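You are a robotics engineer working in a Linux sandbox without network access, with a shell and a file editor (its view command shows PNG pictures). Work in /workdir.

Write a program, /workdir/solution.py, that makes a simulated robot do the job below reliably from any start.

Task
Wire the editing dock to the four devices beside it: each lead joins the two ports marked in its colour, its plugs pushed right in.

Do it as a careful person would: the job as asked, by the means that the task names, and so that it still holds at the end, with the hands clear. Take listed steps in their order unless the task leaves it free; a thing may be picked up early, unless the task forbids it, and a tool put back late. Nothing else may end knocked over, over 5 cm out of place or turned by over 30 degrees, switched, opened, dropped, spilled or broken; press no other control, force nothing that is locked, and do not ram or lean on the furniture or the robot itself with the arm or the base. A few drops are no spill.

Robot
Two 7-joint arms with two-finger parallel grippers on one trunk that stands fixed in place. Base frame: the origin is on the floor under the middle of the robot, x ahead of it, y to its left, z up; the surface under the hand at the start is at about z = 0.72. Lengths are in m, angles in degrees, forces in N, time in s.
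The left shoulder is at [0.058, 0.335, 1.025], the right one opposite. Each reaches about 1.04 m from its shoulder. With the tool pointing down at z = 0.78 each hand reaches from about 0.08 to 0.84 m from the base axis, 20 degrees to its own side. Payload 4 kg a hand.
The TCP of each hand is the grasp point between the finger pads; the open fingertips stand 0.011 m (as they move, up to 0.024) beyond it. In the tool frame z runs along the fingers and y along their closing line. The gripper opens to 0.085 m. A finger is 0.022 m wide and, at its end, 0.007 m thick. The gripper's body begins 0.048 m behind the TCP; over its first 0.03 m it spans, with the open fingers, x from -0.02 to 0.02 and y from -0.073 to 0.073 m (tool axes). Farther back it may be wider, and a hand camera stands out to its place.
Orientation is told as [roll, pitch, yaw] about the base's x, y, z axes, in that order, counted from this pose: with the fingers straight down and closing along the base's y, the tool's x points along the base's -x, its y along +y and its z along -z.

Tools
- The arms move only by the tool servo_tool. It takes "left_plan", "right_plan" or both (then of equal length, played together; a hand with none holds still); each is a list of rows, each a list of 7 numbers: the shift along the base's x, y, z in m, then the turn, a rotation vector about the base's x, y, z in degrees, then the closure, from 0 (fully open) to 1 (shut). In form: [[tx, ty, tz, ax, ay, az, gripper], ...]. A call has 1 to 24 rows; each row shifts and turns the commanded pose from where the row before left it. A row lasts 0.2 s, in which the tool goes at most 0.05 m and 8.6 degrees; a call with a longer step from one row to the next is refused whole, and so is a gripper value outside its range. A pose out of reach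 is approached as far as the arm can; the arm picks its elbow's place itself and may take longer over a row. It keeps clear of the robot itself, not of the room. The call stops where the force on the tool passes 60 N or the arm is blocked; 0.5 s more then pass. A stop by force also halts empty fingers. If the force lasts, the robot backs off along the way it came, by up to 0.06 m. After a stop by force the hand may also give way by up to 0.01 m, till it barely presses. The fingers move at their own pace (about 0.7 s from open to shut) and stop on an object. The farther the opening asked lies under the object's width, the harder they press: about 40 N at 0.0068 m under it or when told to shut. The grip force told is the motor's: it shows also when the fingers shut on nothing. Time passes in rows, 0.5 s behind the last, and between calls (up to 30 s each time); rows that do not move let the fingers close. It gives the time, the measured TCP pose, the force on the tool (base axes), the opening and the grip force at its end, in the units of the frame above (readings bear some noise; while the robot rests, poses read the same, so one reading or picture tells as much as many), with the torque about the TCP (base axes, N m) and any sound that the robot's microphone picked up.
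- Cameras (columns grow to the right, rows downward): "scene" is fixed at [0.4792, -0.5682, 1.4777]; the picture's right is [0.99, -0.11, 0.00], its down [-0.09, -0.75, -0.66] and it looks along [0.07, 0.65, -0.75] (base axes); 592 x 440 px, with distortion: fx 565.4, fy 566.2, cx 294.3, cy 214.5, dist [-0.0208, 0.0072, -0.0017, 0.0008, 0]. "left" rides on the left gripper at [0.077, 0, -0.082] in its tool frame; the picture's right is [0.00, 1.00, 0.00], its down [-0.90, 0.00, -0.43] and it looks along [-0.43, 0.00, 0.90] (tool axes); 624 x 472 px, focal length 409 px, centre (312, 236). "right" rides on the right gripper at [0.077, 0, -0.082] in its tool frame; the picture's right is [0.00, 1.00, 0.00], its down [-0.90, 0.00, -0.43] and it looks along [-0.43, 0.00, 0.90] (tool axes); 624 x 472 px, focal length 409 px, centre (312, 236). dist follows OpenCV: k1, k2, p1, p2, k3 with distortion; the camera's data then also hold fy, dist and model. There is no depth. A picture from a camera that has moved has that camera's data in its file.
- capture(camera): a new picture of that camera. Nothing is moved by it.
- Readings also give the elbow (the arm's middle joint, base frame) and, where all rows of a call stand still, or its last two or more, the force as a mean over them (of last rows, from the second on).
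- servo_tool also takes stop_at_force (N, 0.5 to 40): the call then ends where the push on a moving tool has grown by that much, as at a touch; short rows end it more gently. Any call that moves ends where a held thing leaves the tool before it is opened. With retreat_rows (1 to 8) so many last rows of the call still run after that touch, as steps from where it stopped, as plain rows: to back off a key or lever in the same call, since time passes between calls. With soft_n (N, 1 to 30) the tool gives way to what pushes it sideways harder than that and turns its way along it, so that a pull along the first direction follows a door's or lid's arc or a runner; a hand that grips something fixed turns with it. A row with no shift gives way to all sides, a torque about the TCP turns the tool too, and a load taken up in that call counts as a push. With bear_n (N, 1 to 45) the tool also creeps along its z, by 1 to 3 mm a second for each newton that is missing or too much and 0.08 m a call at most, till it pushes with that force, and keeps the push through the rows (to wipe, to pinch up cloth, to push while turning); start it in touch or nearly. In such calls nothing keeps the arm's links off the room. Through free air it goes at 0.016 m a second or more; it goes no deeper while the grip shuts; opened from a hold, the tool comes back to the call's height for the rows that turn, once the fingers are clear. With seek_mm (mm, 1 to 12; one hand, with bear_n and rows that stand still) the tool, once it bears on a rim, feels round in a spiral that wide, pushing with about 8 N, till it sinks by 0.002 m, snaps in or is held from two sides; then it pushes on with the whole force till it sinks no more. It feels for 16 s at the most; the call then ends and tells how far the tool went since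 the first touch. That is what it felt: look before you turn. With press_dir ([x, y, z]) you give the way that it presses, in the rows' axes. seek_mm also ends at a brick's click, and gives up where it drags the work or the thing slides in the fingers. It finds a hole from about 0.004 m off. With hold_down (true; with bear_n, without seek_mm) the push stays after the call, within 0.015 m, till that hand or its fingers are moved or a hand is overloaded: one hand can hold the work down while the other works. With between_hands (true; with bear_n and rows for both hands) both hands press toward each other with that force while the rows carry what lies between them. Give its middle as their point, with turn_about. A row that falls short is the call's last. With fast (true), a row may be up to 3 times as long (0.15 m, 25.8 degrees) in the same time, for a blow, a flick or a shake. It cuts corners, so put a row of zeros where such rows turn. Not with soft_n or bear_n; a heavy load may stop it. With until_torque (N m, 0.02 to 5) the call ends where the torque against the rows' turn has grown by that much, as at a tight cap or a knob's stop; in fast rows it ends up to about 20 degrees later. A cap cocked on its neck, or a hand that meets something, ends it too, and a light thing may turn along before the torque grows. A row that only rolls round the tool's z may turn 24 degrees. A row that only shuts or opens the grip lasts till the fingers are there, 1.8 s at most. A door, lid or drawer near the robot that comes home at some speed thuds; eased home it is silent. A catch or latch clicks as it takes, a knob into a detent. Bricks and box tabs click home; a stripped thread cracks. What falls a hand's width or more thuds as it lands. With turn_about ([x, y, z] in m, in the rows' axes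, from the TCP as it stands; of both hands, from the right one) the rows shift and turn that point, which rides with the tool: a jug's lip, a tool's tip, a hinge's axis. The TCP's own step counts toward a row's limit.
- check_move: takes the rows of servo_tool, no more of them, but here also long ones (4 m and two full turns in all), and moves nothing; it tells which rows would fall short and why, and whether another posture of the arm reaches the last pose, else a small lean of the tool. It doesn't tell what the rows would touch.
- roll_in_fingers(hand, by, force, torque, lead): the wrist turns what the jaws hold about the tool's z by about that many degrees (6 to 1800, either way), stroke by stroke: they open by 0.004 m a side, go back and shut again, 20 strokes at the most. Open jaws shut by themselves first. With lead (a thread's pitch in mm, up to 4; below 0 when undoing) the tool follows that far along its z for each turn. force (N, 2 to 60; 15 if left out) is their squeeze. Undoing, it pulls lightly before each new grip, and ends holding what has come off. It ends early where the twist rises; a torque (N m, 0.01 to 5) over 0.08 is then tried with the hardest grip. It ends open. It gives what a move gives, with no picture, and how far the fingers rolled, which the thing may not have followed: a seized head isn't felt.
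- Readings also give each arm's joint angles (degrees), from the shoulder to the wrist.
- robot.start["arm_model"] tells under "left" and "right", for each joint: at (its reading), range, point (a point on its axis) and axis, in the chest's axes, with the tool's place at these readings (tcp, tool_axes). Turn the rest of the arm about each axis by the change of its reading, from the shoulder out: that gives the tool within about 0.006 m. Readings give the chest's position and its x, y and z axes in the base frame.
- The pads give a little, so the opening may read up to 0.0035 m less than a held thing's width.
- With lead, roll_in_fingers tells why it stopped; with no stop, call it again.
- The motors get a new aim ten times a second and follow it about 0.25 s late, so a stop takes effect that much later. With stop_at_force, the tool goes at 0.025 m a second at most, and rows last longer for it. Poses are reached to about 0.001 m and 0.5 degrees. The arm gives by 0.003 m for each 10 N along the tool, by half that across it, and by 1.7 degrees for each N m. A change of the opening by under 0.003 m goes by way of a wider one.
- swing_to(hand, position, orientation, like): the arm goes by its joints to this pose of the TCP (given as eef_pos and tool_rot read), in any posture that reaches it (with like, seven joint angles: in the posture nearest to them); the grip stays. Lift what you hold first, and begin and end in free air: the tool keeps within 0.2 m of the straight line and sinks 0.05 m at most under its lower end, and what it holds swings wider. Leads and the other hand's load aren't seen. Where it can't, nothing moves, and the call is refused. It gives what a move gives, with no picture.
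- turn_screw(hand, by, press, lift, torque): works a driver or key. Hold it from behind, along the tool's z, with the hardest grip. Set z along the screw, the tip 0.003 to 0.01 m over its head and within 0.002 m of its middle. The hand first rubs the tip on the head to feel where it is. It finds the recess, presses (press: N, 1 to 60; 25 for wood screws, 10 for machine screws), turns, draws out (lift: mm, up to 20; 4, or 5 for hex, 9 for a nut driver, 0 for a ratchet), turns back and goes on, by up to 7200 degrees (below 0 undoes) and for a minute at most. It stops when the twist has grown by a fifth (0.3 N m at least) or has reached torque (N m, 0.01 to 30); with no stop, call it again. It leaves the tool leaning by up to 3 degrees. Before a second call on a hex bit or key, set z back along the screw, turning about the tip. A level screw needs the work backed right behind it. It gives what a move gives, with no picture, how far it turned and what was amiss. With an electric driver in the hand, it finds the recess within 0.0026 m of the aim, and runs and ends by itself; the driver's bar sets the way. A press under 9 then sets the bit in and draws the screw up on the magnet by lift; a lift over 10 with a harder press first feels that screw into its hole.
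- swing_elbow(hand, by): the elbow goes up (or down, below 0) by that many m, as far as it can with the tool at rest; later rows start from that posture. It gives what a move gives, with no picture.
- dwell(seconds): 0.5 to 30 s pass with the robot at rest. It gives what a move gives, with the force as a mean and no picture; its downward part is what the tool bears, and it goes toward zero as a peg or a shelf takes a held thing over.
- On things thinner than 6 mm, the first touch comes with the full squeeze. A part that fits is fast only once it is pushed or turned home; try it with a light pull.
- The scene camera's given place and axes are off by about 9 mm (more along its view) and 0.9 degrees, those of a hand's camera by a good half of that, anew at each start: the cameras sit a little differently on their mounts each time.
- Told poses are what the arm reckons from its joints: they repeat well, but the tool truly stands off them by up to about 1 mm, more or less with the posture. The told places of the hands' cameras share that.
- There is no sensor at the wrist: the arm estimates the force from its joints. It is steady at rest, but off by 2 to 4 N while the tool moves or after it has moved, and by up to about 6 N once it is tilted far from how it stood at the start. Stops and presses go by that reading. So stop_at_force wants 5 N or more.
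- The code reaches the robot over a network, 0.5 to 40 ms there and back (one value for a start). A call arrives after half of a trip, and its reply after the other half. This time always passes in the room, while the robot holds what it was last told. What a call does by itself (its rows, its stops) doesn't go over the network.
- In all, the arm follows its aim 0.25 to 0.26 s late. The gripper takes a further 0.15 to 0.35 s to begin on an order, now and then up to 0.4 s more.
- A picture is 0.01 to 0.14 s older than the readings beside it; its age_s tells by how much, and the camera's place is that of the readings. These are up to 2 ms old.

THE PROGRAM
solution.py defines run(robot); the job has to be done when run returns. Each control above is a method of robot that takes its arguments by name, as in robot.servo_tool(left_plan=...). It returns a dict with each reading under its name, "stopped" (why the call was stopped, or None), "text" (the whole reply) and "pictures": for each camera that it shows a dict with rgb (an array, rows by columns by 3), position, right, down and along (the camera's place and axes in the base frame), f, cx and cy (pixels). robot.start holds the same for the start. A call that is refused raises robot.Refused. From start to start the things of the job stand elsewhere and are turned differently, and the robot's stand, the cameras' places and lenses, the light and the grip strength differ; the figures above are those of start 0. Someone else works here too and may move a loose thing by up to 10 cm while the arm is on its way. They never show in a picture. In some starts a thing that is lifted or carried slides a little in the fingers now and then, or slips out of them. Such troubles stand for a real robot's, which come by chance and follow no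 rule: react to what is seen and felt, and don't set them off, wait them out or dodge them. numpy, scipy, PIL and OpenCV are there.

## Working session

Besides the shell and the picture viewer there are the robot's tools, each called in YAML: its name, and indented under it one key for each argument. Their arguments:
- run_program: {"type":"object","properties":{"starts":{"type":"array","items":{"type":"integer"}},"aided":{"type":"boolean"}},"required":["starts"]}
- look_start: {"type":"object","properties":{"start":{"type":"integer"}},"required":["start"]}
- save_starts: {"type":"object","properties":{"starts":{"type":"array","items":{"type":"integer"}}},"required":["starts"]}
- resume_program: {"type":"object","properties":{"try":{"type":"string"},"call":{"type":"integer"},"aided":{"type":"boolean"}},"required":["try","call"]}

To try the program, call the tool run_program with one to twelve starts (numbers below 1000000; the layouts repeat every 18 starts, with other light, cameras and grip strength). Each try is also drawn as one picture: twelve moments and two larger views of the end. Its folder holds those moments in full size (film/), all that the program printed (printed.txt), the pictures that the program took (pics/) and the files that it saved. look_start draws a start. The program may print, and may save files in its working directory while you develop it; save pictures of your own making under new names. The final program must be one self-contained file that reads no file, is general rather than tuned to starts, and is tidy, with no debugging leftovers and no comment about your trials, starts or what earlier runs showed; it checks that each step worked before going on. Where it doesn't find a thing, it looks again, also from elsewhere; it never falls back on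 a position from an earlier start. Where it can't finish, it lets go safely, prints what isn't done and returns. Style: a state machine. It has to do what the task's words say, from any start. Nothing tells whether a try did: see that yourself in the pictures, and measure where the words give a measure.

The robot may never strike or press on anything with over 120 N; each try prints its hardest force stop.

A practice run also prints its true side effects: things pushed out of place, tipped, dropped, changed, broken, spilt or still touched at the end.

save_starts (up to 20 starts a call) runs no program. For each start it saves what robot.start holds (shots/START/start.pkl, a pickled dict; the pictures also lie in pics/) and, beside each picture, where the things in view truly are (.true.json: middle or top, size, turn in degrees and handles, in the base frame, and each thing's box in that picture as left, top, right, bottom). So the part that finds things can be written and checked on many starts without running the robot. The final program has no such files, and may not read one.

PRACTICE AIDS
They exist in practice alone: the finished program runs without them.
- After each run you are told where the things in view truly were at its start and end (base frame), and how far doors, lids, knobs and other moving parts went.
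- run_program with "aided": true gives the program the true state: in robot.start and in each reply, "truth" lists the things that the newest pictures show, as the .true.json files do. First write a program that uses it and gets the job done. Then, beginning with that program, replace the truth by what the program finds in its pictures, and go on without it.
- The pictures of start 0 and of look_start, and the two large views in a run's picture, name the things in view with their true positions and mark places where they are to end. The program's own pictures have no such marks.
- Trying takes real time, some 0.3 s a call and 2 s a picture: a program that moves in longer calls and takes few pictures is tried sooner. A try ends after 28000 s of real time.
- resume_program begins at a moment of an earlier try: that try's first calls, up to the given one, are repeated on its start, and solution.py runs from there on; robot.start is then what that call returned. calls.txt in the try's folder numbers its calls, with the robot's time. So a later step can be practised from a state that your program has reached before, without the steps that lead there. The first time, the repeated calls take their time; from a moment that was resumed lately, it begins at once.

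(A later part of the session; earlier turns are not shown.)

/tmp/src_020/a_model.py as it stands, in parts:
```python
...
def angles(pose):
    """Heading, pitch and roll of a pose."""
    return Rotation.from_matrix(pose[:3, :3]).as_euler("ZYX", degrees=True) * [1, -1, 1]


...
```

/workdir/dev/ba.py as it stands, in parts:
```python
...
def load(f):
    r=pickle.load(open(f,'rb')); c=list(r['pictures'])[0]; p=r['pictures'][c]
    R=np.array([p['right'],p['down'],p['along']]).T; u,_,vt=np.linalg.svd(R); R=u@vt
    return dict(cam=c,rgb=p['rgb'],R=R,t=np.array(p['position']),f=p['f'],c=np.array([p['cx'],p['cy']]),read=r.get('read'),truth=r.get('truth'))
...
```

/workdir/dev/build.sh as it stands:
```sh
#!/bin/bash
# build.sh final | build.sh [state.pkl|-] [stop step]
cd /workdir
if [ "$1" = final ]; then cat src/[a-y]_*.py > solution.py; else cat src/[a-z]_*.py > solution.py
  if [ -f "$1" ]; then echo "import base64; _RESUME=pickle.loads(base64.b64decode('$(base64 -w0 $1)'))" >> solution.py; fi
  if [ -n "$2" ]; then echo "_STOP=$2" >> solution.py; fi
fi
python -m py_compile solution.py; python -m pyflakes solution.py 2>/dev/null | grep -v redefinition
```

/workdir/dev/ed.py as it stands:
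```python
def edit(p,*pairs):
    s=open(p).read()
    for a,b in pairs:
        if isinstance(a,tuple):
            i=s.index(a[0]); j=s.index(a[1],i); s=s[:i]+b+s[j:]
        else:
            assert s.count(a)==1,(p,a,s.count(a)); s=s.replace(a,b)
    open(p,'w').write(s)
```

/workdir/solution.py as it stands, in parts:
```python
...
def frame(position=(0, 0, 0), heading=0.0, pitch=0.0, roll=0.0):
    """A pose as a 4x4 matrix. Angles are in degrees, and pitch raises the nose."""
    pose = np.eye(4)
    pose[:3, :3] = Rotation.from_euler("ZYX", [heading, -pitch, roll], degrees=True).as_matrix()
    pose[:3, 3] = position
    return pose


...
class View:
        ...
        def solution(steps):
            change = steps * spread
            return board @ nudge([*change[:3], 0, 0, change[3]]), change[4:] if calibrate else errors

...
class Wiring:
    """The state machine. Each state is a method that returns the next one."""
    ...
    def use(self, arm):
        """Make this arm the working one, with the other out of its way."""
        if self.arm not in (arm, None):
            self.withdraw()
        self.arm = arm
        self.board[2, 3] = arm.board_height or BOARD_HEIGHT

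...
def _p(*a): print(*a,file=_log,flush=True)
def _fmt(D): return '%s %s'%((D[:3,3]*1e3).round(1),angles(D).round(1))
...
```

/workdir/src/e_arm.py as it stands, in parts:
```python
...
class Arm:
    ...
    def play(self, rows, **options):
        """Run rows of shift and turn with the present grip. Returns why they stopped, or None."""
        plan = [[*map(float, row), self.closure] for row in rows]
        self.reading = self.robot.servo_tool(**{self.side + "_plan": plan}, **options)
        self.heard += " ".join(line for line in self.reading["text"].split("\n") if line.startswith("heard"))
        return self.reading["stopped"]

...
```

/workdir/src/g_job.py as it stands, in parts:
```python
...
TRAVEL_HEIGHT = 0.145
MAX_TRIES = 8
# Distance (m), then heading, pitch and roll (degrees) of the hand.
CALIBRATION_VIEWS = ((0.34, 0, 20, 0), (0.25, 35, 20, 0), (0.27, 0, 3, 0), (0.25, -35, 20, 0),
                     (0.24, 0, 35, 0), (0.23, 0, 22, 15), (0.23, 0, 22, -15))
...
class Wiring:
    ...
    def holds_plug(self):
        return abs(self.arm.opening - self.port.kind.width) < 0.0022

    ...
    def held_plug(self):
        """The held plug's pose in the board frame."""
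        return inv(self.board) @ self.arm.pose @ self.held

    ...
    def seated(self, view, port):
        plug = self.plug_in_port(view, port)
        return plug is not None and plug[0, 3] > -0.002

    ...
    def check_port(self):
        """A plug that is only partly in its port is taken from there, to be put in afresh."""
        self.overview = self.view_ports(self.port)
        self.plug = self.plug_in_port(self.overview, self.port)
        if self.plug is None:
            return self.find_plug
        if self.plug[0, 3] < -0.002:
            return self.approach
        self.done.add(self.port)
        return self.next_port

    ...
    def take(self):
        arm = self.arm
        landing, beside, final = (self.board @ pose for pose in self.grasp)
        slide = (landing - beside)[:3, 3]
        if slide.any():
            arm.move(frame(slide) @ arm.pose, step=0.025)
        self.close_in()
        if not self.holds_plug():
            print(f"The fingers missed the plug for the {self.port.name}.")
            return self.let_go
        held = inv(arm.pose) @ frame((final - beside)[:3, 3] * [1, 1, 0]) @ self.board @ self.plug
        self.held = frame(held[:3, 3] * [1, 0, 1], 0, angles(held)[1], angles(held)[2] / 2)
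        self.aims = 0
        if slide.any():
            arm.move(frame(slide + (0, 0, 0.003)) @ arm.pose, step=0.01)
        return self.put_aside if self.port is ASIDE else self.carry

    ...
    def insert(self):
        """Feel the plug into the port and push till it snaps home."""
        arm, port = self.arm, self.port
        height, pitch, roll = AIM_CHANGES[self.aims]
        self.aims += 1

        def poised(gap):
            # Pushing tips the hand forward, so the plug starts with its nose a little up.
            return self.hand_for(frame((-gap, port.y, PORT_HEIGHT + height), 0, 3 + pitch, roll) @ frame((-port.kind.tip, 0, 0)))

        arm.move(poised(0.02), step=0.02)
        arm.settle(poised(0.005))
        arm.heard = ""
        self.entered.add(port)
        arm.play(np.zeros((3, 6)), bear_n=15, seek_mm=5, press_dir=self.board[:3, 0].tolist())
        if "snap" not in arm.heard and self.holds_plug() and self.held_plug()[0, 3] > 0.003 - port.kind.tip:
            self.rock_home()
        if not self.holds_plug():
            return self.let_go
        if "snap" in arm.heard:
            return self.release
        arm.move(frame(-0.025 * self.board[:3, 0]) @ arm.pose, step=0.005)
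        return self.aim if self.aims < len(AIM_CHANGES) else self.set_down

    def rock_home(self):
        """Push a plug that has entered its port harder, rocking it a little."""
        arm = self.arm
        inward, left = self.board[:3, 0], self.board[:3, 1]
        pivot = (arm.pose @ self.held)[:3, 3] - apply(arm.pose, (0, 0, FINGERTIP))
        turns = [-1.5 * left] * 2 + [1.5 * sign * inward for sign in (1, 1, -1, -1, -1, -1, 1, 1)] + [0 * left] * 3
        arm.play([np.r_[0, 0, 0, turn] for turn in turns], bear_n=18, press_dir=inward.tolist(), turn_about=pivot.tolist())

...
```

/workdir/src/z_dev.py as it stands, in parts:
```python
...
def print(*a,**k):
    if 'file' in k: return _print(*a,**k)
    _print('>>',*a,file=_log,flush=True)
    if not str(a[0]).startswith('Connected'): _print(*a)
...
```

View /workdir/runs/045_start8009/film.png

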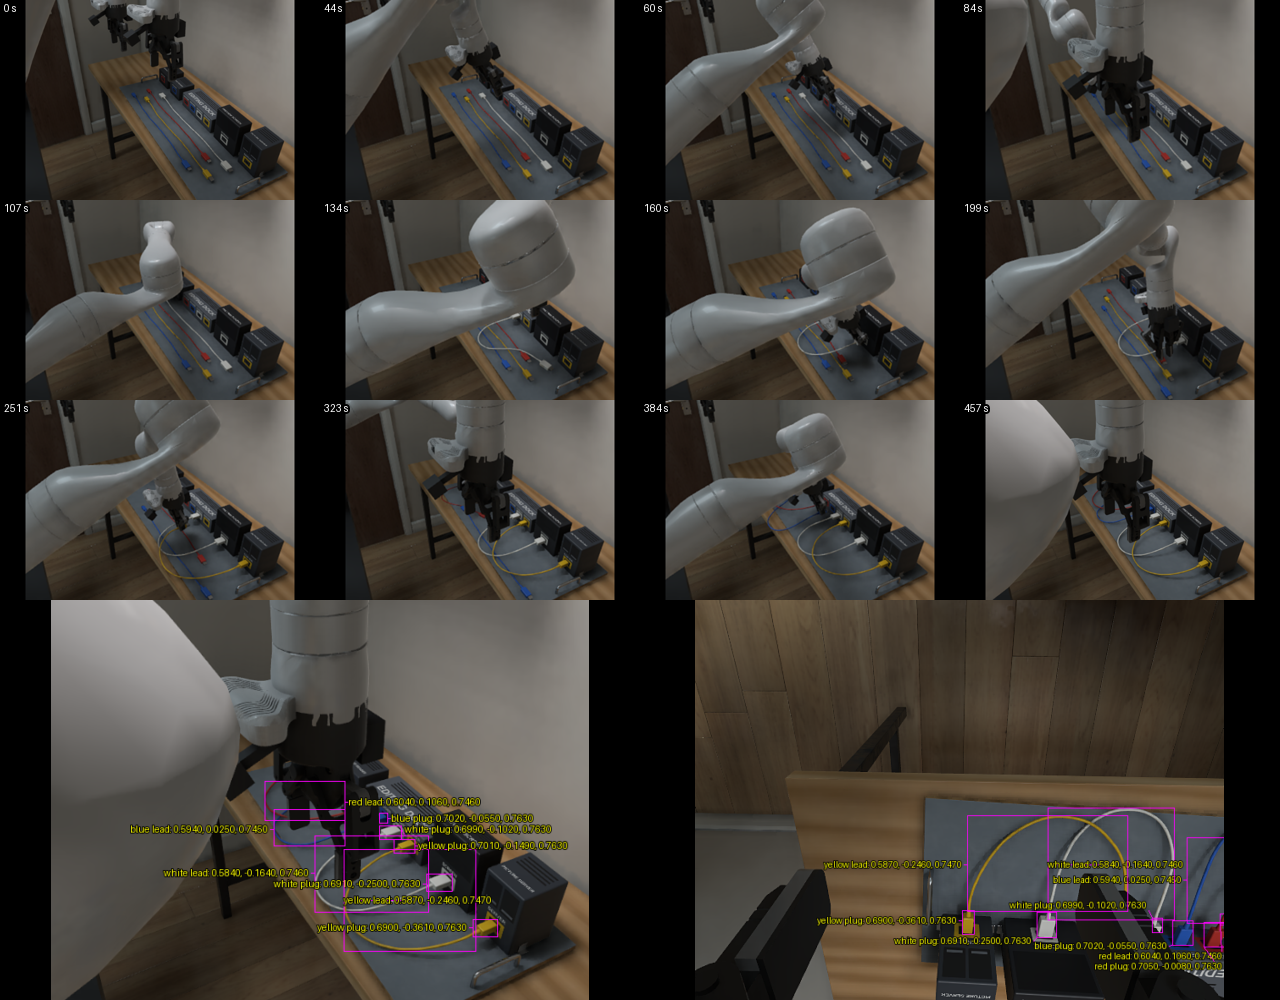

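```bash
cd /workdir; cat > dev/depth.py <<'E'
import sys,re,collections
import numpy as np
rows=collections.defaultdict(list)
for d in sys.argv[1:]:
    L=open(d+'/log.txt').read().split('\n'); state=''; first=True; went=None
    for i,l in enumerate(L):
        if l and not l.startswith((' ','>','=')): state=l.split()[0]; first=True; head=l
        m=re.search(r'first touch: (\[[^]]*\])',l)
        if m: went=m.group(1)
        if state in('release','inspect') and l.startswith('   fit'):
            if first:
                m=re.search(r'fit (\w+) (\S+) 1 seen (\S+) at \[ *(\S+) +(\S+) +(\S+) *\]',l)
                x=float(m.group(4)); rows[(state,m.group(1),m.group(2))].append(x)
                if x<-1.0: print(d[-13:],state,m.group(1),m.group(2),x,'seen',m.group(3),went if state=='release' else '',head[head.find('plug at'):] if state=='release' else '')
            first=not first
for k in sorted(rows): print(k,len(rows[k]),np.percentile(rows[k],[0,5,25,50,75,95,100]).round(1))
E
python dev/depth.py runs/042_* runs/043_* runs/045_*
```

```text
042_start6004 release red USB-C -1.2 seen 0.98 [0.0038, 0.0001, 0.0002] plug at [-1.2 -0.  -0. ] [ 0.9  2.5 -2.4] stretch 0.522
043_start7000 release blue USB-C -1.8 seen 1.00 [0.004, 0.001, 0.0006] plug at [-1.3 -0.2 -0.1] [-0.6  2.5 -1. ] stretch 0.582
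043_start7000 inspect blue USB-C -1.6 seen 0.93  
043_start7008 release blue USB-C -1.1 seen 0.96 [0.0051, 0.0004, -0.0005] plug at [-2.8 -0.  -0.6] [-0.4  1.5  1.1] stretch 0.554
045_start8001 release blue USB-A -2.1 seen 1.00 [0.0063, -0.0011, -0.0002] plug at [-1.1 -0.6 -0.5] [-0.5  2.6  2.4] stretch 0.622
045_start8009 release red USB-C -1.6 seen 1.00 [0.004, -0.0006, 0.0003] plug at [-1.5  0.1 -0.4] [0.  2.4 2. ] stretch 0.564
045_start8009 inspect red USB-C -1.2 seen 0.93  
045_start8011 inspect red USB-C -1.4 seen 0.96  
('inspect', 'blue', 'USB-A') 36 [-0.7 -0.5 -0.3 -0.2 -0.1  0.1  0.1]
('inspect', 'blue', 'USB-C') 36 [-1.6 -0.8 -0.4 -0.3 -0.2  0.1  0.2]
('inspect', 'red', 'USB-A') 36 [-0.7 -0.4 -0.3 -0.2 -0.1  0.   0.3]
('inspect', 'red', 'USB-C') 35 [-1.4 -1.  -0.4 -0.2 -0.1  0.   0.1]
('inspect', 'white', 'HDMI') 72 [-0.7 -0.5 -0.4 -0.3 -0.2 -0.1  0. ]
('inspect', 'yellow', 'RJ45') 72 [-0.4 -0.3 -0.2 -0.1 -0.1  0.   0.2]
('release', 'blue', 'USB-A') 37 [-2.1 -0.7 -0.3 -0.1  0.   0.1  0.1]
('release', 'blue', 'USB-C') 36 [-1.8 -1.  -0.5 -0.3 -0.2  0.   0.1]
('release', 'red', 'USB-A') 36 [-0.7 -0.4 -0.2 -0.2  0.   0.1  0.2]
('release', 'red', 'USB-C') 35 [-1.6 -0.8 -0.3 -0.1  0.   0.2  0.3]
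('release', 'white', 'HDMI') 72 [-0.6 -0.4 -0.3 -0.1  0.1  0.3  0.5]
('release', 'yellow', 'RJ45') 72 [-0.5 -0.4 -0.3 -0.2 -0.1  0.   6.5]
```

```bash
cd /workdir; cat > dev/depth2.py <<'E'
import sys,re,collections
import numpy as np
rows=[]
for d in sys.argv[1:]:
    L=open(d+'/log.txt').read().split('\n'); state=''; first=True; went=None
    for i,l in enumerate(L):
        if l and not l.startswith((' ','>','=')):
            state=l.split()[0]; first=True; head=l
            if state=='insert': t0=int(re.search(r't=(\d+)',l).group(1))
        m=re.search(r'first touch: (\[[^]]*\])',l)
        if m: went=m.group(1)
        if state=='release' and l.startswith('   fit') and first:
            m=re.search(r'fit (\w+) (\S+) 1 seen (\S+) at \[ *(\S+) +(\S+) +(\S+) *\]',l)
            v=[float(x) for x in re.findall(r'-?\d+\.\d*',head[head.find('plug at'):])]
            rows.append((v[4],float(m.group(4)),d[-13:],m.group(1),m.group(2),went,int(re.search(r't=(\d+)',head).group(1))-t0,v[0])); first=False
rows.sort(reverse=True)
for r in rows[:40]: print(r)
a=np.array([r[:2] for r in rows]); print(np.percentile(a[:,0],[0,5,25,50,75,90,95]))
E
python dev/depth2.py runs/042_* runs/043_* runs/045_*; grep -n -B1 -A12 "^inspect" runs/045_start8011/log.txt | cut -c1-200;  grep -n -A22 "===== backup" runs/045_start8011/log.txt | cut -c1-260
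```

```text
(2.6, -0.8, '043_start7001', 'blue', 'USB-C', '[0.0062, 0.0021, 0.0009]', 11, -0.3)
(2.6, -2.1, '045_start8001', 'blue', 'USB-A', '[0.0063, -0.0011, -0.0002]', 17, -1.1)
(2.5, -1.2, '042_start6004', 'red', 'USB-C', '[0.0038, 0.0001, 0.0002]', 13, -1.2)
(2.5, -1.8, '043_start7000', 'blue', 'USB-C', '[0.004, 0.001, 0.0006]', 13, -1.3)
(2.4, -0.5, '042_start6005', 'red', 'USB-C', '[0.005, 0.0011, 0.0005]', 16, 0.6)
(2.4, -1.6, '045_start8009', 'red', 'USB-C', '[0.004, -0.0006, 0.0003]', 13, -1.5)
(2.3, -0.5, '043_start7010', 'blue', 'USB-C', '[0.0052, -0.0001, 0.0004]', 10, 0.5)
(2.2, -0.1, '045_start8001', 'red', 'USB-C', '[0.0052, 0.0011, 0.0014]', 14, 0.7)
(1.9, -0.1, '042_start6003', 'white', 'HDMI', '[0.0068, 0.0, 0.0008]', 6, 1.6)
(1.8, -0.2, '043_start7007', 'red', 'USB-C', '[0.0026, 0.0049, 0.002]', 12, -0.9)
(1.8, -0.3, '042_start6001', 'white', 'HDMI', '[0.0061, -0.0008, 0.001]', 11, 0.7)
(1.8, -0.6, '042_start6008', 'white', 'HDMI', '[0.0065, 0.0006, 0.0002]', 12, 0.5)
(1.7, -0.5, '042_start6009', 'blue', 'USB-C', '[0.0051, -0.0008, 0.0005]', 14, 0.0)
(1.7, -0.7, '045_start8009', 'blue', 'USB-C', '[0.0051, -0.0012, 0.001]', 10, -1.1)
(1.6, -0.7, '043_start7004', 'blue', 'USB-C', '[0.0049, 0.0009, 0.0007]', 11, 0.3)
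(1.5, 0.2, '045_start8003', 'white', 'HDMI', '[0.0069, 0.0005, 0.0008]', 5, 0.9)
(1.5, -1.1, '043_start7008', 'blue', 'USB-C', '[0.0051, 0.0004, -0.0005]', 13, -2.8)
(1.4, -0.2, '042_start6004', 'white', 'HDMI', '[0.0063, 0.0, 0.0013]', 6, 0.4)
(1.3, -0.3, '045_start8003', 'white', 'HDMI', '[0.007, -0.0005, 0.0012]', 6, 0.5)
(1.3, -0.6, '043_start7005', 'blue', 'USB-C', '[0.0053, -0.0009, 0.0011]', 9, -0.2)
(1.2, 0.2, '042_start6009', 'white', 'HDMI', '[0.0066, -0.0003, 0.0011]', 6, 1.7)
(1.2, 0.1, '043_start7004', 'white', 'HDMI', '[0.0078, -0.0013, 0.0031]', 15, 0.3)
(1.2, -0.1, '042_start6000', 'white', 'HDMI', '[0.0061, -0.0003, 0.0014]', 11, 0.2)
(1.2, -0.5, '042_start6017', 'white', 'HDMI', '[0.0076, 0.0052, 0.0008]', 8, 0.5)
(1.2, -0.6, '045_start8011', 'red', 'USB-C', '[0.0048, 0.0021, 0.0039]', 14, 0.1)
(1.1, 0.3, '042_start6013', 'white', 'HDMI', '[0.005, 0.005, 0.0011]', 5, 1.2)
(1.1, 0.2, '043_start7005', 'white', 'HDMI', '[0.0062, 0.0006, 0.0013]', 6, 0.4)
(1.1, -0.2, '043_start7008', 'white', 'HDMI', '[0.0071, 0.0002, 0.0016]', 6, -0.8)
(1.1, -0.2, '042_start6004', 'red', 'USB-A', '[0.007, 0.0004, 0.001]', 6, 0.8)
(1.1, -0.3, '045_start8005', 'blue', 'USB-C', '[0.005, -0.0004, 0.0009]', 13, 0.3)
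(1.1, -0.4, '042_start6013', 'blue', 'USB-A', '[0.005, 0.0048, 0.001]', 6, -0.8)
(1.1, -0.4, '042_start6008', 'red', 'USB-C', '[0.0058, -0.0003, 0.0008]', 6, -0.2)
(1.1, -0.7, '045_start8000', 'blue', 'USB-C', '[0.0059, -0.0002, 0.0013]', 6, -1.0)
(1.0, 0.3, '043_start7010', 'white', 'HDMI', '[0.0071, -0.0001, 0.001]', 6, 2.1)
(1.0, 0.1, '043_start7000', 'red', 'USB-A', '[0.0071, -0.0002, 0.0011]', 7, 2.0)
(1.0, -0.1, '042_start6017', 'white', 'HDMI', '[0.0051, 0.0051, 0.0014]', 6, 0.3)
(1.0, -0.3, '042_start6001', 'blue', 'USB-C', '[0.0051, -0.0006, 0.0012]', 6, 0.1)
(1.0, -0.9, '045_start8006', 'blue', 'USB-C', '[0.0055, -0.0005, 0.0012]', 6, -1.8)
(0.9, -0.2, '045_start8008', 'red', 'USB-A', '[0.0072, -0.0008, 0.0013]', 5, 0.6)
(0.9, -0.2, '042_start6002', 'blue', 'USB-A', '[0.0095, -0.0026, 0.0022]', 9, -2.5)
[-4.1   -2.1   -0.8   -0.     0.5    1.1    1.565]
237-next_port left t=385 c=282 
238:inspect left t=385 c=282 
239-   pic 52 left
240-   board 3 rings [-0.1 -0.   0. ] [-0. -0.  0.]
241-   fit red USB-C 1 seen 0.96 at [ -1.4 275.4  32.1] [-1.1  0.1  0.1] moved [-0.4  0.4  0.1] [-1.1  0.1  0.1] 
242-   fit red USB-C 1 seen 0.96 at [ -1.6 275.4  32.2] [-1.   0.2  0.1] moved [4.9 0.4 0.2] [-1.   0.2  0.1] 
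243-   fit blue USB-C 1 seen 0.93 at [ -0.  167.2  32.1] [-0.3 -0.  -0. ] moved [ 1.  -0.8  0.1] [-0.3 -0.  -0. ] 
244-   fit blue USB-C 1 seen 0.93 at [ -0.1 167.2  32.1] [-0.3  0.1 -0. ] moved [ 6.4 -0.8  0.1] [-0.3  0.1 -0. ] 
245-   pic 53 left
246-   board 5 rings [ 0.1 -0.   0. ] [-0. -0.  0.]
247-   fit blue USB-A 1 seen 1.00 at [ 0.1 23.6 32.1] [0.1 0.4 0.1] moved [1.1 0.1 0.1] [0.1 0.4 0.1] 
248-   fit blue USB-A 1 seen 1.00 at [-0.1 23.6 32.2] [0.1 0.5 0.1] moved [9.4 0.1 0.2] [0.1 0.5 0.1] 
249-   fit yellow RJ45 1 seen 0.93 at [ -0.  -70.6  31.9] [-0.7 -0.2  0.2] moved [ 1.  -0.1 -0.1] [-0.7 -0.2  0.2] 
250-   fit yellow RJ45 1 seen 0.93 at [ -0.2 -70.5  32.1] [-0.6 -0.1  0.2] moved [12.8 -0.   0.1] [-0.6 -0.1  0.2] 
129:===== backup unit try 1
130-find_plug left t=226 c=165 
131-   pic 32 left
132-   board 5 rings [-0.2 -0.6  0. ] [ 0. -0.  0.]
133-   fit red USB-A 1 seen 0.76 at [-81.4 262.8   4.2] [89.5 -0.   0. ] moved [-1.2  0.4 -0.3] [-0.5 -0.   0. ] 
134-   fit red USB-C 1 seen 1.00 at [-81.5 262.9   4.1] [89.4 -0.5  0. ] moved [-1.1  0.5 -0.4] [-0.6 -0.5  0. ] 
135-approach left t=230 c=169 
136-   pic 33 left
137-   pic 34 left
138-   fit red USB-C 2 seen 1.00 at [-82.3 263.4   3.8] [90.  -0.3  0.2] moved [ 0.4  0.8 -0.4] [0.6 0.2 0.2] 
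139-take left t=238 c=176 slide 0 aside -0 tilt 15 roll 0 [ -67  -67 -161]
140-carry left t=244 c=181 w 0.0140 held [17.5  0.  -5.2] [  0.  -15.4   0.1] dev [-0.2 -0.1  0.1] [0.4 0.2 0.1]
141-aim left t=251 c=183  [-84 -58 -61]
142-   pic 35 left
143-   board 0 rings [0. 0. 0.] [-0. -0.  0.]
144-   board 0 rings [0. 0. 0.] [-0. -0.  0.]
145-   fit red USB-C 1 seen 0.62 at [-83.3 275.4  46.9] [-0.2 -1.8 -0.6] moved [ 0.9  0.  -0.1] [ 0.  -0.  -0.1] 
146-insert left t=254 c=186 w 0.0140 held [18.3  0.  -5.5] [  0.  -15.4   0. ] [-80 -54 -68]
147-   call 189 left F [-2.1  2.1 -1.1] w 0.014 stopped in row 3 (left hand): it sank and bears again, or is held from two sides; the commanded pose is now the measured one ['the left tool went since the first touch: [0.0048, 0.0021, 0.0039]', 'heard: snap']
148-release left t=268 c=189 plug at [ 0.1 -0.1  2.2] [0.8 1.2 2.9] stretch 0.321
149-   pic 36 left
150-   board 2 rings [-0.3  0.5  0. ] [-0.1 -0.   0. ]
151-   fit red USB-C 1 seen 1.00 at [ -0.6 274.7  31.9] [-0.3 -0.2  0.1] moved [ 0.4 -0.3 -0.1] [-0.3 -0.2  0.1] 
```

```bash
cd /workdir; python - <<'E'
exec(open('dev/ed.py').read())
edit('src/g_job.py',
('''MAX_TRIES = 8
''','''MAX_TRIES = 8
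SEATED = -0.0015
'''),
('return plug is not None and plug[0, 3] > -0.002','return plug is not None and plug[0, 3] > SEATED'),
('if self.plug[0, 3] < -0.002:','if self.plug[0, 3] < SEATED:'),
('''        arm.play(np.zeros((3, 6)), bear_n=15, seek_mm=5, press_dir=self.board[:3, 0].tolist())
        if "snap" not in arm.heard and self.holds_plug() and self.held_plug()[0, 3] > 0.003 - port.kind.tip:
            self.rock_home()
''','''        push = {"bear_n": 15, "press_dir": self.board[:3, 0].tolist()}
        arm.play(np.zeros((3, 6)), seek_mm=5, **push)
        if self.holds_plug() and self.held_plug()[0, 3] > 0.003 - port.kind.tip:
            if "snap" not in arm.heard:
                self.rock_home()
            elif angles(self.held_plug())[1] > 1:
                # The hand has not tipped, so the feeling ended at the snap, before the full push.
                arm.play(np.zeros((3, 6)), **push)
'''))
E
bash dev/build.sh runs/045_start8001/state_264.pkl 7; grep -n -E "^(aim|=====)" runs/045_start8009/log.txt runs/043_start7000/log.txt | cut -c1-100 | grep -A1 -E "backup|reader"
```

```text
runs/045_start8009/log.txt:147:===== backup unit try 1
runs/045_start8009/log.txt:159:aim left t=290 c=205  [ -60  -53 -106]
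--
runs/045_start8009/log.txt:230:===== card reader try 1
runs/045_start8009/log.txt:241:aim left t=424 c=292  [-54 -64 -97]
--
runs/043_start7000/log.txt:138:===== backup unit try 1
runs/043_start7000/log.txt:150:aim left t=284 c=203  [ -54  -49 -109]
--
runs/043_start7000/log.txt:215:===== card reader try 1
runs/043_start7000/log.txt:226:aim left t=400 c=288  [ -49  -64 -101]
```

resume_program:
  try: "045_start8001"
  call: 264

```text
start 8001: the program ran to its end; ended at 402 s after 20 calls; force stops 0; side effects: none; picture: runs/046_start8001/film.png
truly, at the start (base frame, m): red lead middle [0.641, 0.004, 0.733]; red plug middle [0.638, -0.216, 0.736], turned 179.0 degrees; red plug middle [0.643, 0.222, 0.735], turned -1.0 degrees; blue lead middle [0.569, 0.005, 0.733]; blue plug middle [0.566, -0.216, 0.736], turned 179.0 degrees; blue plug middle [0.571, 0.223, 0.735], turned -1.0 degrees; white lead middle [0.676, -0.057, 0.734]; white plug middle [0.678, 0.161, 0.736], turned -1.0 degrees; white plug middle [0.674, -0.276, 0.736], turned 179.0 degrees; yellow lead middle [0.604, -0.056, 0.734]; yellow plug middle [0.606, 0.166, 0.737], turned -1.0 degrees; yellow plug middle [0.602, -0.279, 0.737], turned 179.0 degrees; dock board middle [0.682, -0.027, 0.788], turned -91.0 degrees
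truly, at the end (base frame, m): red lead middle [0.602, 0.153, 0.748]; red plug middle [0.707, 0.043, 0.763], turned -91.0 degrees; red plug middle [0.709, 0.248, 0.762], turned -91.0 degrees; blue lead middle [0.558, 0.054, 0.737]; blue plug middle [0.707, -0.004, 0.762], turned -90.0 degrees; blue plug middle [0.609, 0.189, 0.735], turned -53.0 degrees; white lead middle [0.593, -0.116, 0.746]; white plug middle [0.706, -0.051, 0.763], turned -91.0 degrees; white plug middle [0.704, -0.199, 0.762], turned -91.0 degrees; yellow lead middle [0.6, -0.2, 0.747]; yellow plug middle [0.709, -0.098, 0.763], turned -91.0 degrees; yellow plug middle [0.707, -0.31, 0.763], turned -91.0 degrees; dock board middle [0.682, -0.027, 0.788], turned -91.0 degrees
```

```bash
cd /workdir; cut -c1-280 runs/046_start8001/log.txt; bash dev/build.sh runs/045_start8009/state_205.pkl 5
```

```text
aim right t=378 c=264  [ -60  -62 -107]
   pic 1 right
   board 1 rings [-0.2 -0.6  0. ] [ 0.1 -0.   0. ]
   fit blue USB-A 1 seen 1.00 at [-83.7  23.8  48. ] [-0.5 -0.  -0.1] moved [ 0.4  0.2 -0.3] [-0.1 -0.4 -0. ] 
insert right t=380 c=267 w 0.0170 held [17.6  0.2 -4.1] [ -0.1 -17.4  -0.3] [-60 -65 -81]
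   call 271 right F [-2.3  1.9  0.4] w 0.017 stopped in row 3 (right hand): it sank and bears again, or is held from two sides; the commanded pose is now the measured one ['the right tool went since the first touch: [0.0078, 0.0, 0.0022]', 'heard: snap']
release right t=387 c=271 plug at [-1.3  0.5  0.3] [ 0.1 -0.7 -1.1] stretch 0.647
   pic 2 right
   board 5 rings [ 0.6 -0.1  0. ] [ 0. -0.  0.]
   fit blue USB-A 1 seen 0.98 at [-0.4 24.  32. ] [ 0.4  0.1 -0. ] moved [0.6 0.5 0. ] [ 0.4  0.1 -0. ] 
   fit blue USB-A 1 seen 1.00 at [-0.5 24.  32.1] [ 0.4  0.2 -0.1] moved [9.  0.5 0.1] [ 0.4  0.2 -0.1] 
>> Connected: dock (blue).
   pic 3 right
   pic 4 left
```

resume_program:
  try: "045_start8009"
  call: 205

```text
start 8009: the program ran to its end; ended at 316 s after 20 calls; force stops 0; side effects: none; picture: runs/047_start8009/film.png
truly, at the start (base frame, m): red lead middle [0.636, -0.044, 0.733]; red plug middle [0.625, -0.264, 0.736], turned 177.0 degrees; red plug middle [0.647, 0.174, 0.735], turned -3.0 degrees; blue lead middle [0.564, -0.041, 0.733]; blue plug middle [0.553, -0.261, 0.736], turned 177.0 degrees; blue plug middle [0.575, 0.177, 0.735], turned -3.0 degrees; white lead middle [0.669, -0.107, 0.734]; white plug middle [0.68, 0.111, 0.736], turned -3.0 degrees; white plug middle [0.658, -0.325, 0.736], turned 177.0 degrees; yellow lead middle [0.597, -0.103, 0.734]; yellow plug middle [0.608, 0.119, 0.737], turned -3.0 degrees; yellow plug middle [0.586, -0.325, 0.737], turned 177.0 degrees; dock board middle [0.677, -0.077, 0.788], turned -93.0 degrees
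truly, at the end (base frame, m): red lead middle [0.583, 0.157, 0.74]; red plug middle [0.613, -0.007, 0.736], turned -162.0 degrees; red plug middle [0.715, 0.196, 0.763], turned -93.0 degrees; blue lead middle [0.554, -0.151, 0.733]; blue plug middle [0.545, -0.372, 0.736], turned 179.0 degrees; blue plug middle [0.569, 0.066, 0.735], turned -1.0 degrees; white lead middle [0.583, -0.166, 0.746]; white plug middle [0.699, -0.102, 0.763], turned -93.0 degrees; white plug middle [0.691, -0.25, 0.763], turned -93.0 degrees; yellow lead middle [0.587, -0.247, 0.747]; yellow plug middle [0.701, -0.149, 0.763], turned -93.0 degrees; yellow plug middle [0.69, -0.361, 0.763], turned -93.0 degrees; dock board middle [0.677, -0.077, 0.788], turned -93.0 degrees
```

```bash
cd /workdir; cut -c1-280 runs/047_start8009/log.txt; sed -n 159,170p runs/045_start8009/log.txt | cut -c1-280; sed -n 203,214p runs/045_start8009/calls.txt
```

```text
aim left t=290 c=205  [ -60  -53 -106]
   pic 1 left
   board 0 rings [0. 0. 0.] [-0. -0.  0.]
   board 0 rings [0. 0. 0.] [-0. -0.  0.]
   fit red USB-C 1 seen 0.79 at [-84.3 275.2  47.9] [-0.3  0.6  0.2] moved [-0.1 -0.5  0.1] [-0.2  0.6  0.5] 
insert left t=293 c=208 w 0.0139 held [16.7 -0.5 -4.3] [ -0.2 -15.9   0. ] [-61 -55 -67]
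   call 211 left F [-1.3  0.  -1. ] w 0.0139 stopped in row 3 (left hand): it sank and bears again, or is held from two sides; the commanded pose is now the measured one ['the left tool went since the first touch: [0.0063, -0.0007, 0.0019]', 'heard: snap']
release left t=299 c=211 plug at [-0.   0.4  0. ] [ 0.2 -0.5  0.5] stretch 0.584
   pic 2 left
   board 2 rings [-0.8  0.4  0. ] [-0.1 -0.   0. ]
   fit red USB-C 1 seen 1.00 at [ -0. 275.  32.] [-0.1  0.   0. ] moved [1. 0. 0.] [-0.1  0.   0. ] 
   fit red USB-C 1 seen 1.00 at [ -0.1 275.   32.1] [-0.1  0.1  0. ] moved [6.4 0.  0.1] [-0.1  0.1  0. ] 
>> Connected: backup unit.
   pic 3 right
   pic 4 left
aim left t=290 c=205  [ -60  -53 -106]
   pic 42 left
   board 0 rings [0. 0. 0.] [-0. -0.  0.]
   board 0 rings [0. 0. 0.] [-0. -0.  0.]
   fit red USB-C 1 seen 0.77 at [-83.9 275.3  47.6] [-0.2 -0.4  0.6] moved [-0.2 -0.2 -0. ] [-0.2 -0.2  0.6] 
insert left t=293 c=208 w 0.0139 held [16.6 -0.2 -4.5] [ -0.2 -16.6   0.2] [-61 -55 -67]
   call 211 left F [ 2.5  0.5 -0.9] w 0.0139 stopped in row 3 (left hand): it sank and bears again, or is held from two sides; the commanded pose is now the measured one ['the left tool went since the first touch: [0.004, -0.0006, 0.0003]', 'heard: snap']
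release left t=306 c=211 plug at [-1.5  0.1 -0.4] [0.  2.4 2. ] stretch 0.564
   pic 43 left
   board 2 rings [-0.4  0.1  0. ] [-0.1 -0.   0. ]
   fit red USB-C 1 seen 1.00 at [ -1.6 274.7  32.1] [-0.3  0.2  0.1] moved [-0.6 -0.3  0.1] [-0.3  0.2  0.1] 
   fit red USB-C 1 seen 1.00 at [ -1.7 274.7  32.1] [-0.3  0.4  0.1] moved [ 4.8 -0.3  0.1] [-0.3  0.4  0.1] 
203 284.0 s servo_tool
204 285.1 s servo_tool
205 290.2 s servo_tool
206 292.2 s servo_tool
207 293.2 s dwell
208 293.2 s capture
209 294.5 s servo_tool
210 295.4 s servo_tool
211 306.4 s servo_tool
212 307.9 s servo_tool
213 309.1 s servo_tool
214 310.5 s servo_tool
```

```bash
cd /workdir; cat > dev/pushtest.sh <<'E'
# pushtest.sh state.pkl call stop "held xyz" "held angles"
python - "$@" <<'P'
exec(open('/workdir/dev/use.py').read())
st=pickle.load(open(sys.argv[1],'rb')); st['state']='dev_push'; st['calls']=int(sys.argv[2])
st['held']=frame(np.array(eval(sys.argv[4]))/1e3,*eval(sys.argv[5]))
pickle.dump(st,open('/tmp/st.pkl','wb'))
P
bash dev/build.sh /tmp/st.pkl $3
cat >> solution.py <<'P'
def dev_push(self):
    _p('before',_fmt(self.held_plug()))
    self.arm.play(np.zeros((3, 6)), bear_n=15, press_dir=self.board[:3, 0].tolist())
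    _p('after',_fmt(self.held_plug()))
    return self.release
Wiring.dev_push=dev_push
P
E
bash dev/pushtest.sh runs/045_start8009/state_205.pkl 211 5 "16.6,-0.2,-4.5" "-0.2,-16.6,0.2"; tail -5 solution.py | cut -c1-100
```

```text
    _p('before',_fmt(self.held_plug()))
    self.arm.play(np.zeros((3, 6)), bear_n=15, press_dir=self.board[:3, 0].tolist())
    _p('after',_fmt(self.held_plug()))
    return self.release
Wiring.dev_push=dev_push
```

resume_program:
  try: "045_start8009"
  call: 211

```text
start 8009: the program ran to its end; ended at 326 s after 15 calls; force stops 0; side effects: none; picture: runs/048_start8009/film.png
truly, at the start (base frame, m): red lead middle [0.636, -0.044, 0.733]; red plug middle [0.625, -0.264, 0.736], turned 177.0 degrees; red plug middle [0.647, 0.174, 0.735], turned -3.0 degrees; blue lead middle [0.564, -0.041, 0.733]; blue plug middle [0.553, -0.261, 0.736], turned 177.0 degrees; blue plug middle [0.575, 0.177, 0.735], turned -3.0 degrees; white lead middle [0.669, -0.107, 0.734]; white plug middle [0.68, 0.111, 0.736], turned -3.0 degrees; white plug middle [0.658, -0.325, 0.736], turned 177.0 degrees; yellow lead middle [0.597, -0.103, 0.734]; yellow plug middle [0.608, 0.119, 0.737], turned -3.0 degrees; yellow plug middle [0.586, -0.325, 0.737], turned 177.0 degrees; dock board middle [0.677, -0.077, 0.788], turned -93.0 degrees
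truly, at the end (base frame, m): red lead middle [0.583, 0.157, 0.739]; red plug middle [0.614, -0.008, 0.736], turned -161.0 degrees; red plug middle [0.715, 0.196, 0.762], turned -93.0 degrees; blue lead middle [0.554, -0.151, 0.733]; blue plug middle [0.545, -0.372, 0.736], turned 180.0 degrees; blue plug middle [0.568, 0.067, 0.735], turned 0.0 degrees; white lead middle [0.583, -0.166, 0.746]; white plug middle [0.699, -0.102, 0.763], turned -93.0 degrees; white plug middle [0.691, -0.25, 0.763], turned -93.0 degrees; yellow lead middle [0.587, -0.247, 0.747]; yellow plug middle [0.701, -0.149, 0.763], turned -93.0 degrees; yellow plug middle [0.69, -0.361, 0.763], turned -93.0 degrees; dock board middle [0.677, -0.077, 0.788], turned -93.0 degrees
```

```bash
cd /workdir; cut -c1-280 runs/048_start8009/log.txt; head -3 runs/048_start8009/calls.txt; sed -n 210,214p runs/048_start8009/calls.txt; bash dev/pushtest.sh runs/045_start8001/state_264.pkl 272 7 "18.1,-0.2,-4.1" "0,-17.2,-0.2"
```

```text
before [ -1.2 275.3  31.7] [0.  2.4 2.1]
   call 212 left F [-16.6   3.2   5. ] w 0.0139  []
after [ -0.4 275.1  31.7] [0.1 1.4 2.3]
release left t=308 c=212 plug at [-0.4  0.1 -0.3] [0.1 1.4 2.3] stretch 0.571
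   pic 1 left
   board 2 rings [-0.7  0.3  0. ] [-0.2 -0.   0. ]
   fit red USB-C 1 seen 0.98 at [ -0.5 274.7  32. ] [-0.3  0.1  0.1] moved [ 0.5 -0.3  0. ] [-0.3  0.1  0.1] 
   fit red USB-C 1 seen 0.98 at [ -0.6 274.7  32.1] [-0.3  0.2  0.1] moved [ 5.9 -0.3  0.1] [-0.3  0.2  0.1] 
>> Connected: backup unit.
   pic 2 right
   pic 3 left
1 15.3 s swing_to
2 16.6 s servo_tool
3 18.2 s swing_elbow
210 295.4 s servo_tool
211 306.4 s servo_tool
212 307.5 s servo_tool
213 309.5 s servo_tool
214 310.8 s servo_tool
```

resume_program:
  try: "045_start8001"
  call: 272

```text
start 8001: the program ran to its end; ended at 413 s after 14 calls; force stops 0; side effects: none; picture: runs/049_start8001/film.png
truly, at the start (base frame, m): red lead middle [0.641, 0.004, 0.733]; red plug middle [0.638, -0.216, 0.736], turned 179.0 degrees; red plug middle [0.643, 0.222, 0.735], turned -1.0 degrees; blue lead middle [0.569, 0.005, 0.733]; blue plug middle [0.566, -0.216, 0.736], turned 179.0 degrees; blue plug middle [0.571, 0.223, 0.735], turned -1.0 degrees; white lead middle [0.676, -0.057, 0.734]; white plug middle [0.678, 0.161, 0.736], turned -1.0 degrees; white plug middle [0.674, -0.276, 0.736], turned 179.0 degrees; yellow lead middle [0.604, -0.056, 0.734]; yellow plug middle [0.606, 0.166, 0.737], turned -1.0 degrees; yellow plug middle [0.602, -0.279, 0.737], turned 179.0 degrees; dock board middle [0.682, -0.027, 0.788], turned -91.0 degrees
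truly, at the end (base frame, m): red lead middle [0.602, 0.153, 0.748]; red plug middle [0.707, 0.043, 0.763], turned -91.0 degrees; red plug middle [0.709, 0.248, 0.762], turned -91.0 degrees; blue lead middle [0.557, 0.055, 0.737]; blue plug middle [0.707, -0.004, 0.762], turned -91.0 degrees; blue plug middle [0.609, 0.189, 0.735], turned -53.0 degrees; white lead middle [0.593, -0.116, 0.746]; white plug middle [0.706, -0.051, 0.763], turned -91.0 degrees; white plug middle [0.704, -0.199, 0.762], turned -91.0 degrees; yellow lead middle [0.6, -0.2, 0.747]; yellow plug middle [0.709, -0.098, 0.763], turned -91.0 degrees; yellow plug middle [0.707, -0.31, 0.763], turned -91.0 degrees; dock board middle [0.682, -0.027, 0.788], turned -91.0 degrees
```

```bash
cd /workdir; cut -c1-280 runs/049_start8001/log.txt
```

```text
before [-0.8 22.5 31.5] [-0.3  2.6  2.4]
   call 273 right F [-15.4  -4.1   3.3] w 0.0167  []
after [ 0.2 22.9 31.4] [-0.2  1.7  2.1]
release right t=398 c=273 plug at [ 0.2 -0.6 -0.6] [-0.2  1.7  2.1] stretch 0.628
   pic 1 right
   board 5 rings [ 0.3 -0.8  0. ] [ 0.1 -0.   0. ]
   fit blue USB-A 1 seen 1.00 at [-1.  23.7 32.1] [-0.4  0.4  0. ] moved [-0.   0.2  0.1] [-0.4  0.4  0. ] 
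   fit blue USB-A 1 seen 1.00 at [-1.1 23.7 32.2] [-0.4  0.5  0. ] moved [8.4 0.2 0.2] [-0.4  0.5  0. ] 
>> Connected: dock (blue).
   pic 2 right
   pic 3 left
```

```bash
cd /workdir; python - <<'E'
exec(open('dev/ed.py').read())
edit('src/g_job.py',
(('''        push = {"bear_n": 15''','''        if not self.holds_plug():
            return self.let_go
        if "snap" in arm.heard'''),'''        arm.play(np.zeros((3, 6)), bear_n=15, seek_mm=5, press_dir=self.board[:3, 0].tolist())
        plug = self.held_plug()
        # A hand that has not tipped stopped at the snap, before the full push.
        pushed_home = "snap" in arm.heard and angles(plug)[1] < 1
        if self.holds_plug() and plug[0, 3] > 0.003 - port.kind.tip and not pushed_home:
            self.rock_home()
'''),
('''        """Push a plug that has entered its port harder, rocking it a little."""''','''        """Push a plug that has entered its port harder, levelling it and rocking it a little."""'''),
('''        turns = [-1.5 * left] * 2 + [''','''        dip = np.clip(angles(self.held_plug())[1] - 1, -3, 3)
        turns = [dip / 2 * left] * 2 + ['''))
s=open('dev/pushtest.sh').read().replace("self.arm.play(np.zeros((3, 6)), bear_n=15, press_dir=self.board[:3, 0].tolist())","self.rock_home()")
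open('dev/pushtest.sh','w').write(s)
E
bash dev/pushtest.sh runs/045_start8001/state_264.pkl 272 7 "18.1,-0.2,-4.1" "0,-17.2,-0.2"
```

```text
(no output)
```

resume_program:
  try: "045_start8001"
  call: 272

```text
start 8001: the program ran to its end; ended at 415 s after 14 calls; force stops 0; side effects: none; picture: runs/050_start8001/film.png
truly, at the start (base frame, m): red lead middle [0.641, 0.004, 0.733]; red plug middle [0.638, -0.216, 0.736], turned 179.0 degrees; red plug middle [0.643, 0.222, 0.735], turned -1.0 degrees; blue lead middle [0.569, 0.005, 0.733]; blue plug middle [0.566, -0.216, 0.736], turned 179.0 degrees; blue plug middle [0.571, 0.223, 0.735], turned -1.0 degrees; white lead middle [0.676, -0.057, 0.734]; white plug middle [0.678, 0.161, 0.736], turned -1.0 degrees; white plug middle [0.674, -0.276, 0.736], turned 179.0 degrees; yellow lead middle [0.604, -0.056, 0.734]; yellow plug middle [0.606, 0.166, 0.737], turned -1.0 degrees; yellow plug middle [0.602, -0.279, 0.737], turned 179.0 degrees; dock board middle [0.682, -0.027, 0.788], turned -91.0 degrees
truly, at the end (base frame, m): red lead middle [0.602, 0.153, 0.748]; red plug middle [0.707, 0.043, 0.763], turned -91.0 degrees; red plug middle [0.709, 0.248, 0.762], turned -91.0 degrees; blue lead middle [0.557, 0.054, 0.737]; blue plug middle [0.707, -0.004, 0.762], turned -90.0 degrees; blue plug middle [0.609, 0.189, 0.735], turned -53.0 degrees; white lead middle [0.593, -0.116, 0.746]; white plug middle [0.706, -0.051, 0.763], turned -91.0 degrees; white plug middle [0.704, -0.199, 0.762], turned -91.0 degrees; yellow lead middle [0.6, -0.2, 0.747]; yellow plug middle [0.709, -0.098, 0.763], turned -91.0 degrees; yellow plug middle [0.707, -0.31, 0.763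], turned -91.0 degrees; dock board middle [0.682, -0.027, 0.788], turned -91.0 degrees
```

```bash
cd /workdir; cut -c1-280 runs/050_start8001/log.txt; bash dev/pushtest.sh runs/045_start8009/state_205.pkl 211 5 "16.6,-0.2,-4.5" "-0.2,-16.6,0.2"
```

```text
before [-0.8 22.5 31.5] [-0.3  2.6  2.4]
rock_home right t=397 c=272 
   call 273 right F [-18.8  -5.4   7.1] w 0.0167  []
after [ 0.7 22.9 31.4] [-0.1 -0.2  1.9]
release right t=400 c=273 plug at [ 0.7 -0.6 -0.6] [-0.1 -0.2  1.9] stretch 0.639
   pic 1 right
   board 5 rings [ 0.3 -0.7  0. ] [ 0.1 -0.   0. ]
   fit blue USB-A 1 seen 0.98 at [-0.6 23.7 32.1] [-0.   0.3 -0. ] moved [0.4 0.2 0.1] [-0.   0.3 -0. ] 
   fit blue USB-A 1 seen 0.98 at [-0.7 23.7 32.2] [-0.1  0.3 -0. ] moved [8.8 0.2 0.2] [-0.1  0.3 -0. ] 
>> Connected: dock (blue).
   pic 2 right
   pic 3 left
```

resume_program:
  try: "045_start8009"
  call: 211

```text
start 8009: the program ran to its end; ended at 327 s after 15 calls; force stops 0; side effects: none; picture: runs/051_start8009/film.png
truly, at the start (base frame, m): red lead middle [0.636, -0.044, 0.733]; red plug middle [0.625, -0.264, 0.736], turned 177.0 degrees; red plug middle [0.647, 0.174, 0.735], turned -3.0 degrees; blue lead middle [0.564, -0.041, 0.733]; blue plug middle [0.553, -0.261, 0.736], turned 177.0 degrees; blue plug middle [0.575, 0.177, 0.735], turned -3.0 degrees; white lead middle [0.669, -0.107, 0.734]; white plug middle [0.68, 0.111, 0.736], turned -3.0 degrees; white plug middle [0.658, -0.325, 0.736], turned 177.0 degrees; yellow lead middle [0.597, -0.103, 0.734]; yellow plug middle [0.608, 0.119, 0.737], turned -3.0 degrees; yellow plug middle [0.586, -0.325, 0.737], turned 177.0 degrees; dock board middle [0.677, -0.077, 0.788], turned -93.0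 degrees
truly, at the end (base frame, m): red lead middle [0.583, 0.157, 0.739]; red plug middle [0.614, -0.008, 0.736], turned -161.0 degrees; red plug middle [0.715, 0.196, 0.763], turned -93.0 degrees; blue lead middle [0.554, -0.151, 0.733]; blue plug middle [0.545, -0.372, 0.736], turned 180.0 degrees; blue plug middle [0.568, 0.067, 0.735], turned 0.0 degrees; white lead middle [0.583, -0.166, 0.746]; white plug middle [0.699, -0.102, 0.763], turned -93.0 degrees; white plug middle [0.691, -0.25, 0.763], turned -93.0 degrees; yellow lead middle [0.587, -0.247, 0.747]; yellow plug middle [0.701, -0.149, 0.763], turned -93.0 degrees; yellow plug middle [0.69, -0.361, 0.763], turned -93.0 degrees; dock board middle [0.677, -0.077, 0.788], turned -93.0 degrees
```

```bash
cd /workdir; cut -c1-280 runs/051_start8009/log.txt
```

```text
before [ -1.2 275.3  31.7] [0.  2.4 2.1]
rock_home left t=306 c=211 
   call 212 left F [-17.5   4.5   5.6] w 0.0139  []
after [ -0.3 275.1  31.7] [ 0.1 -0.1  2.5]
release left t=310 c=212 plug at [-0.3  0.1 -0.3] [ 0.1 -0.1  2.5] stretch 0.579
   pic 1 left
   board 2 rings [-1.1  0.4  0. ] [-0.2 -0.   0. ]
   fit red USB-C 1 seen 0.98 at [ -0.3 274.7  32. ] [-0.   0.   0.1] moved [ 0.7 -0.3  0. ] [-0.   0.   0.1] 
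   fit red USB-C 1 seen 0.98 at [ -0.4 274.7  32.1] [-0.   0.1  0.1] moved [ 6.1 -0.3  0.1] [-0.   0.1  0.1] 
>> Connected: backup unit.
   pic 2 right
   pic 3 left
```

```bash
cd /workdir; bash dev/build.sh final; cp solution.py dev/final_052.py; bash dev/build.sh
```

```text
(no output)
```

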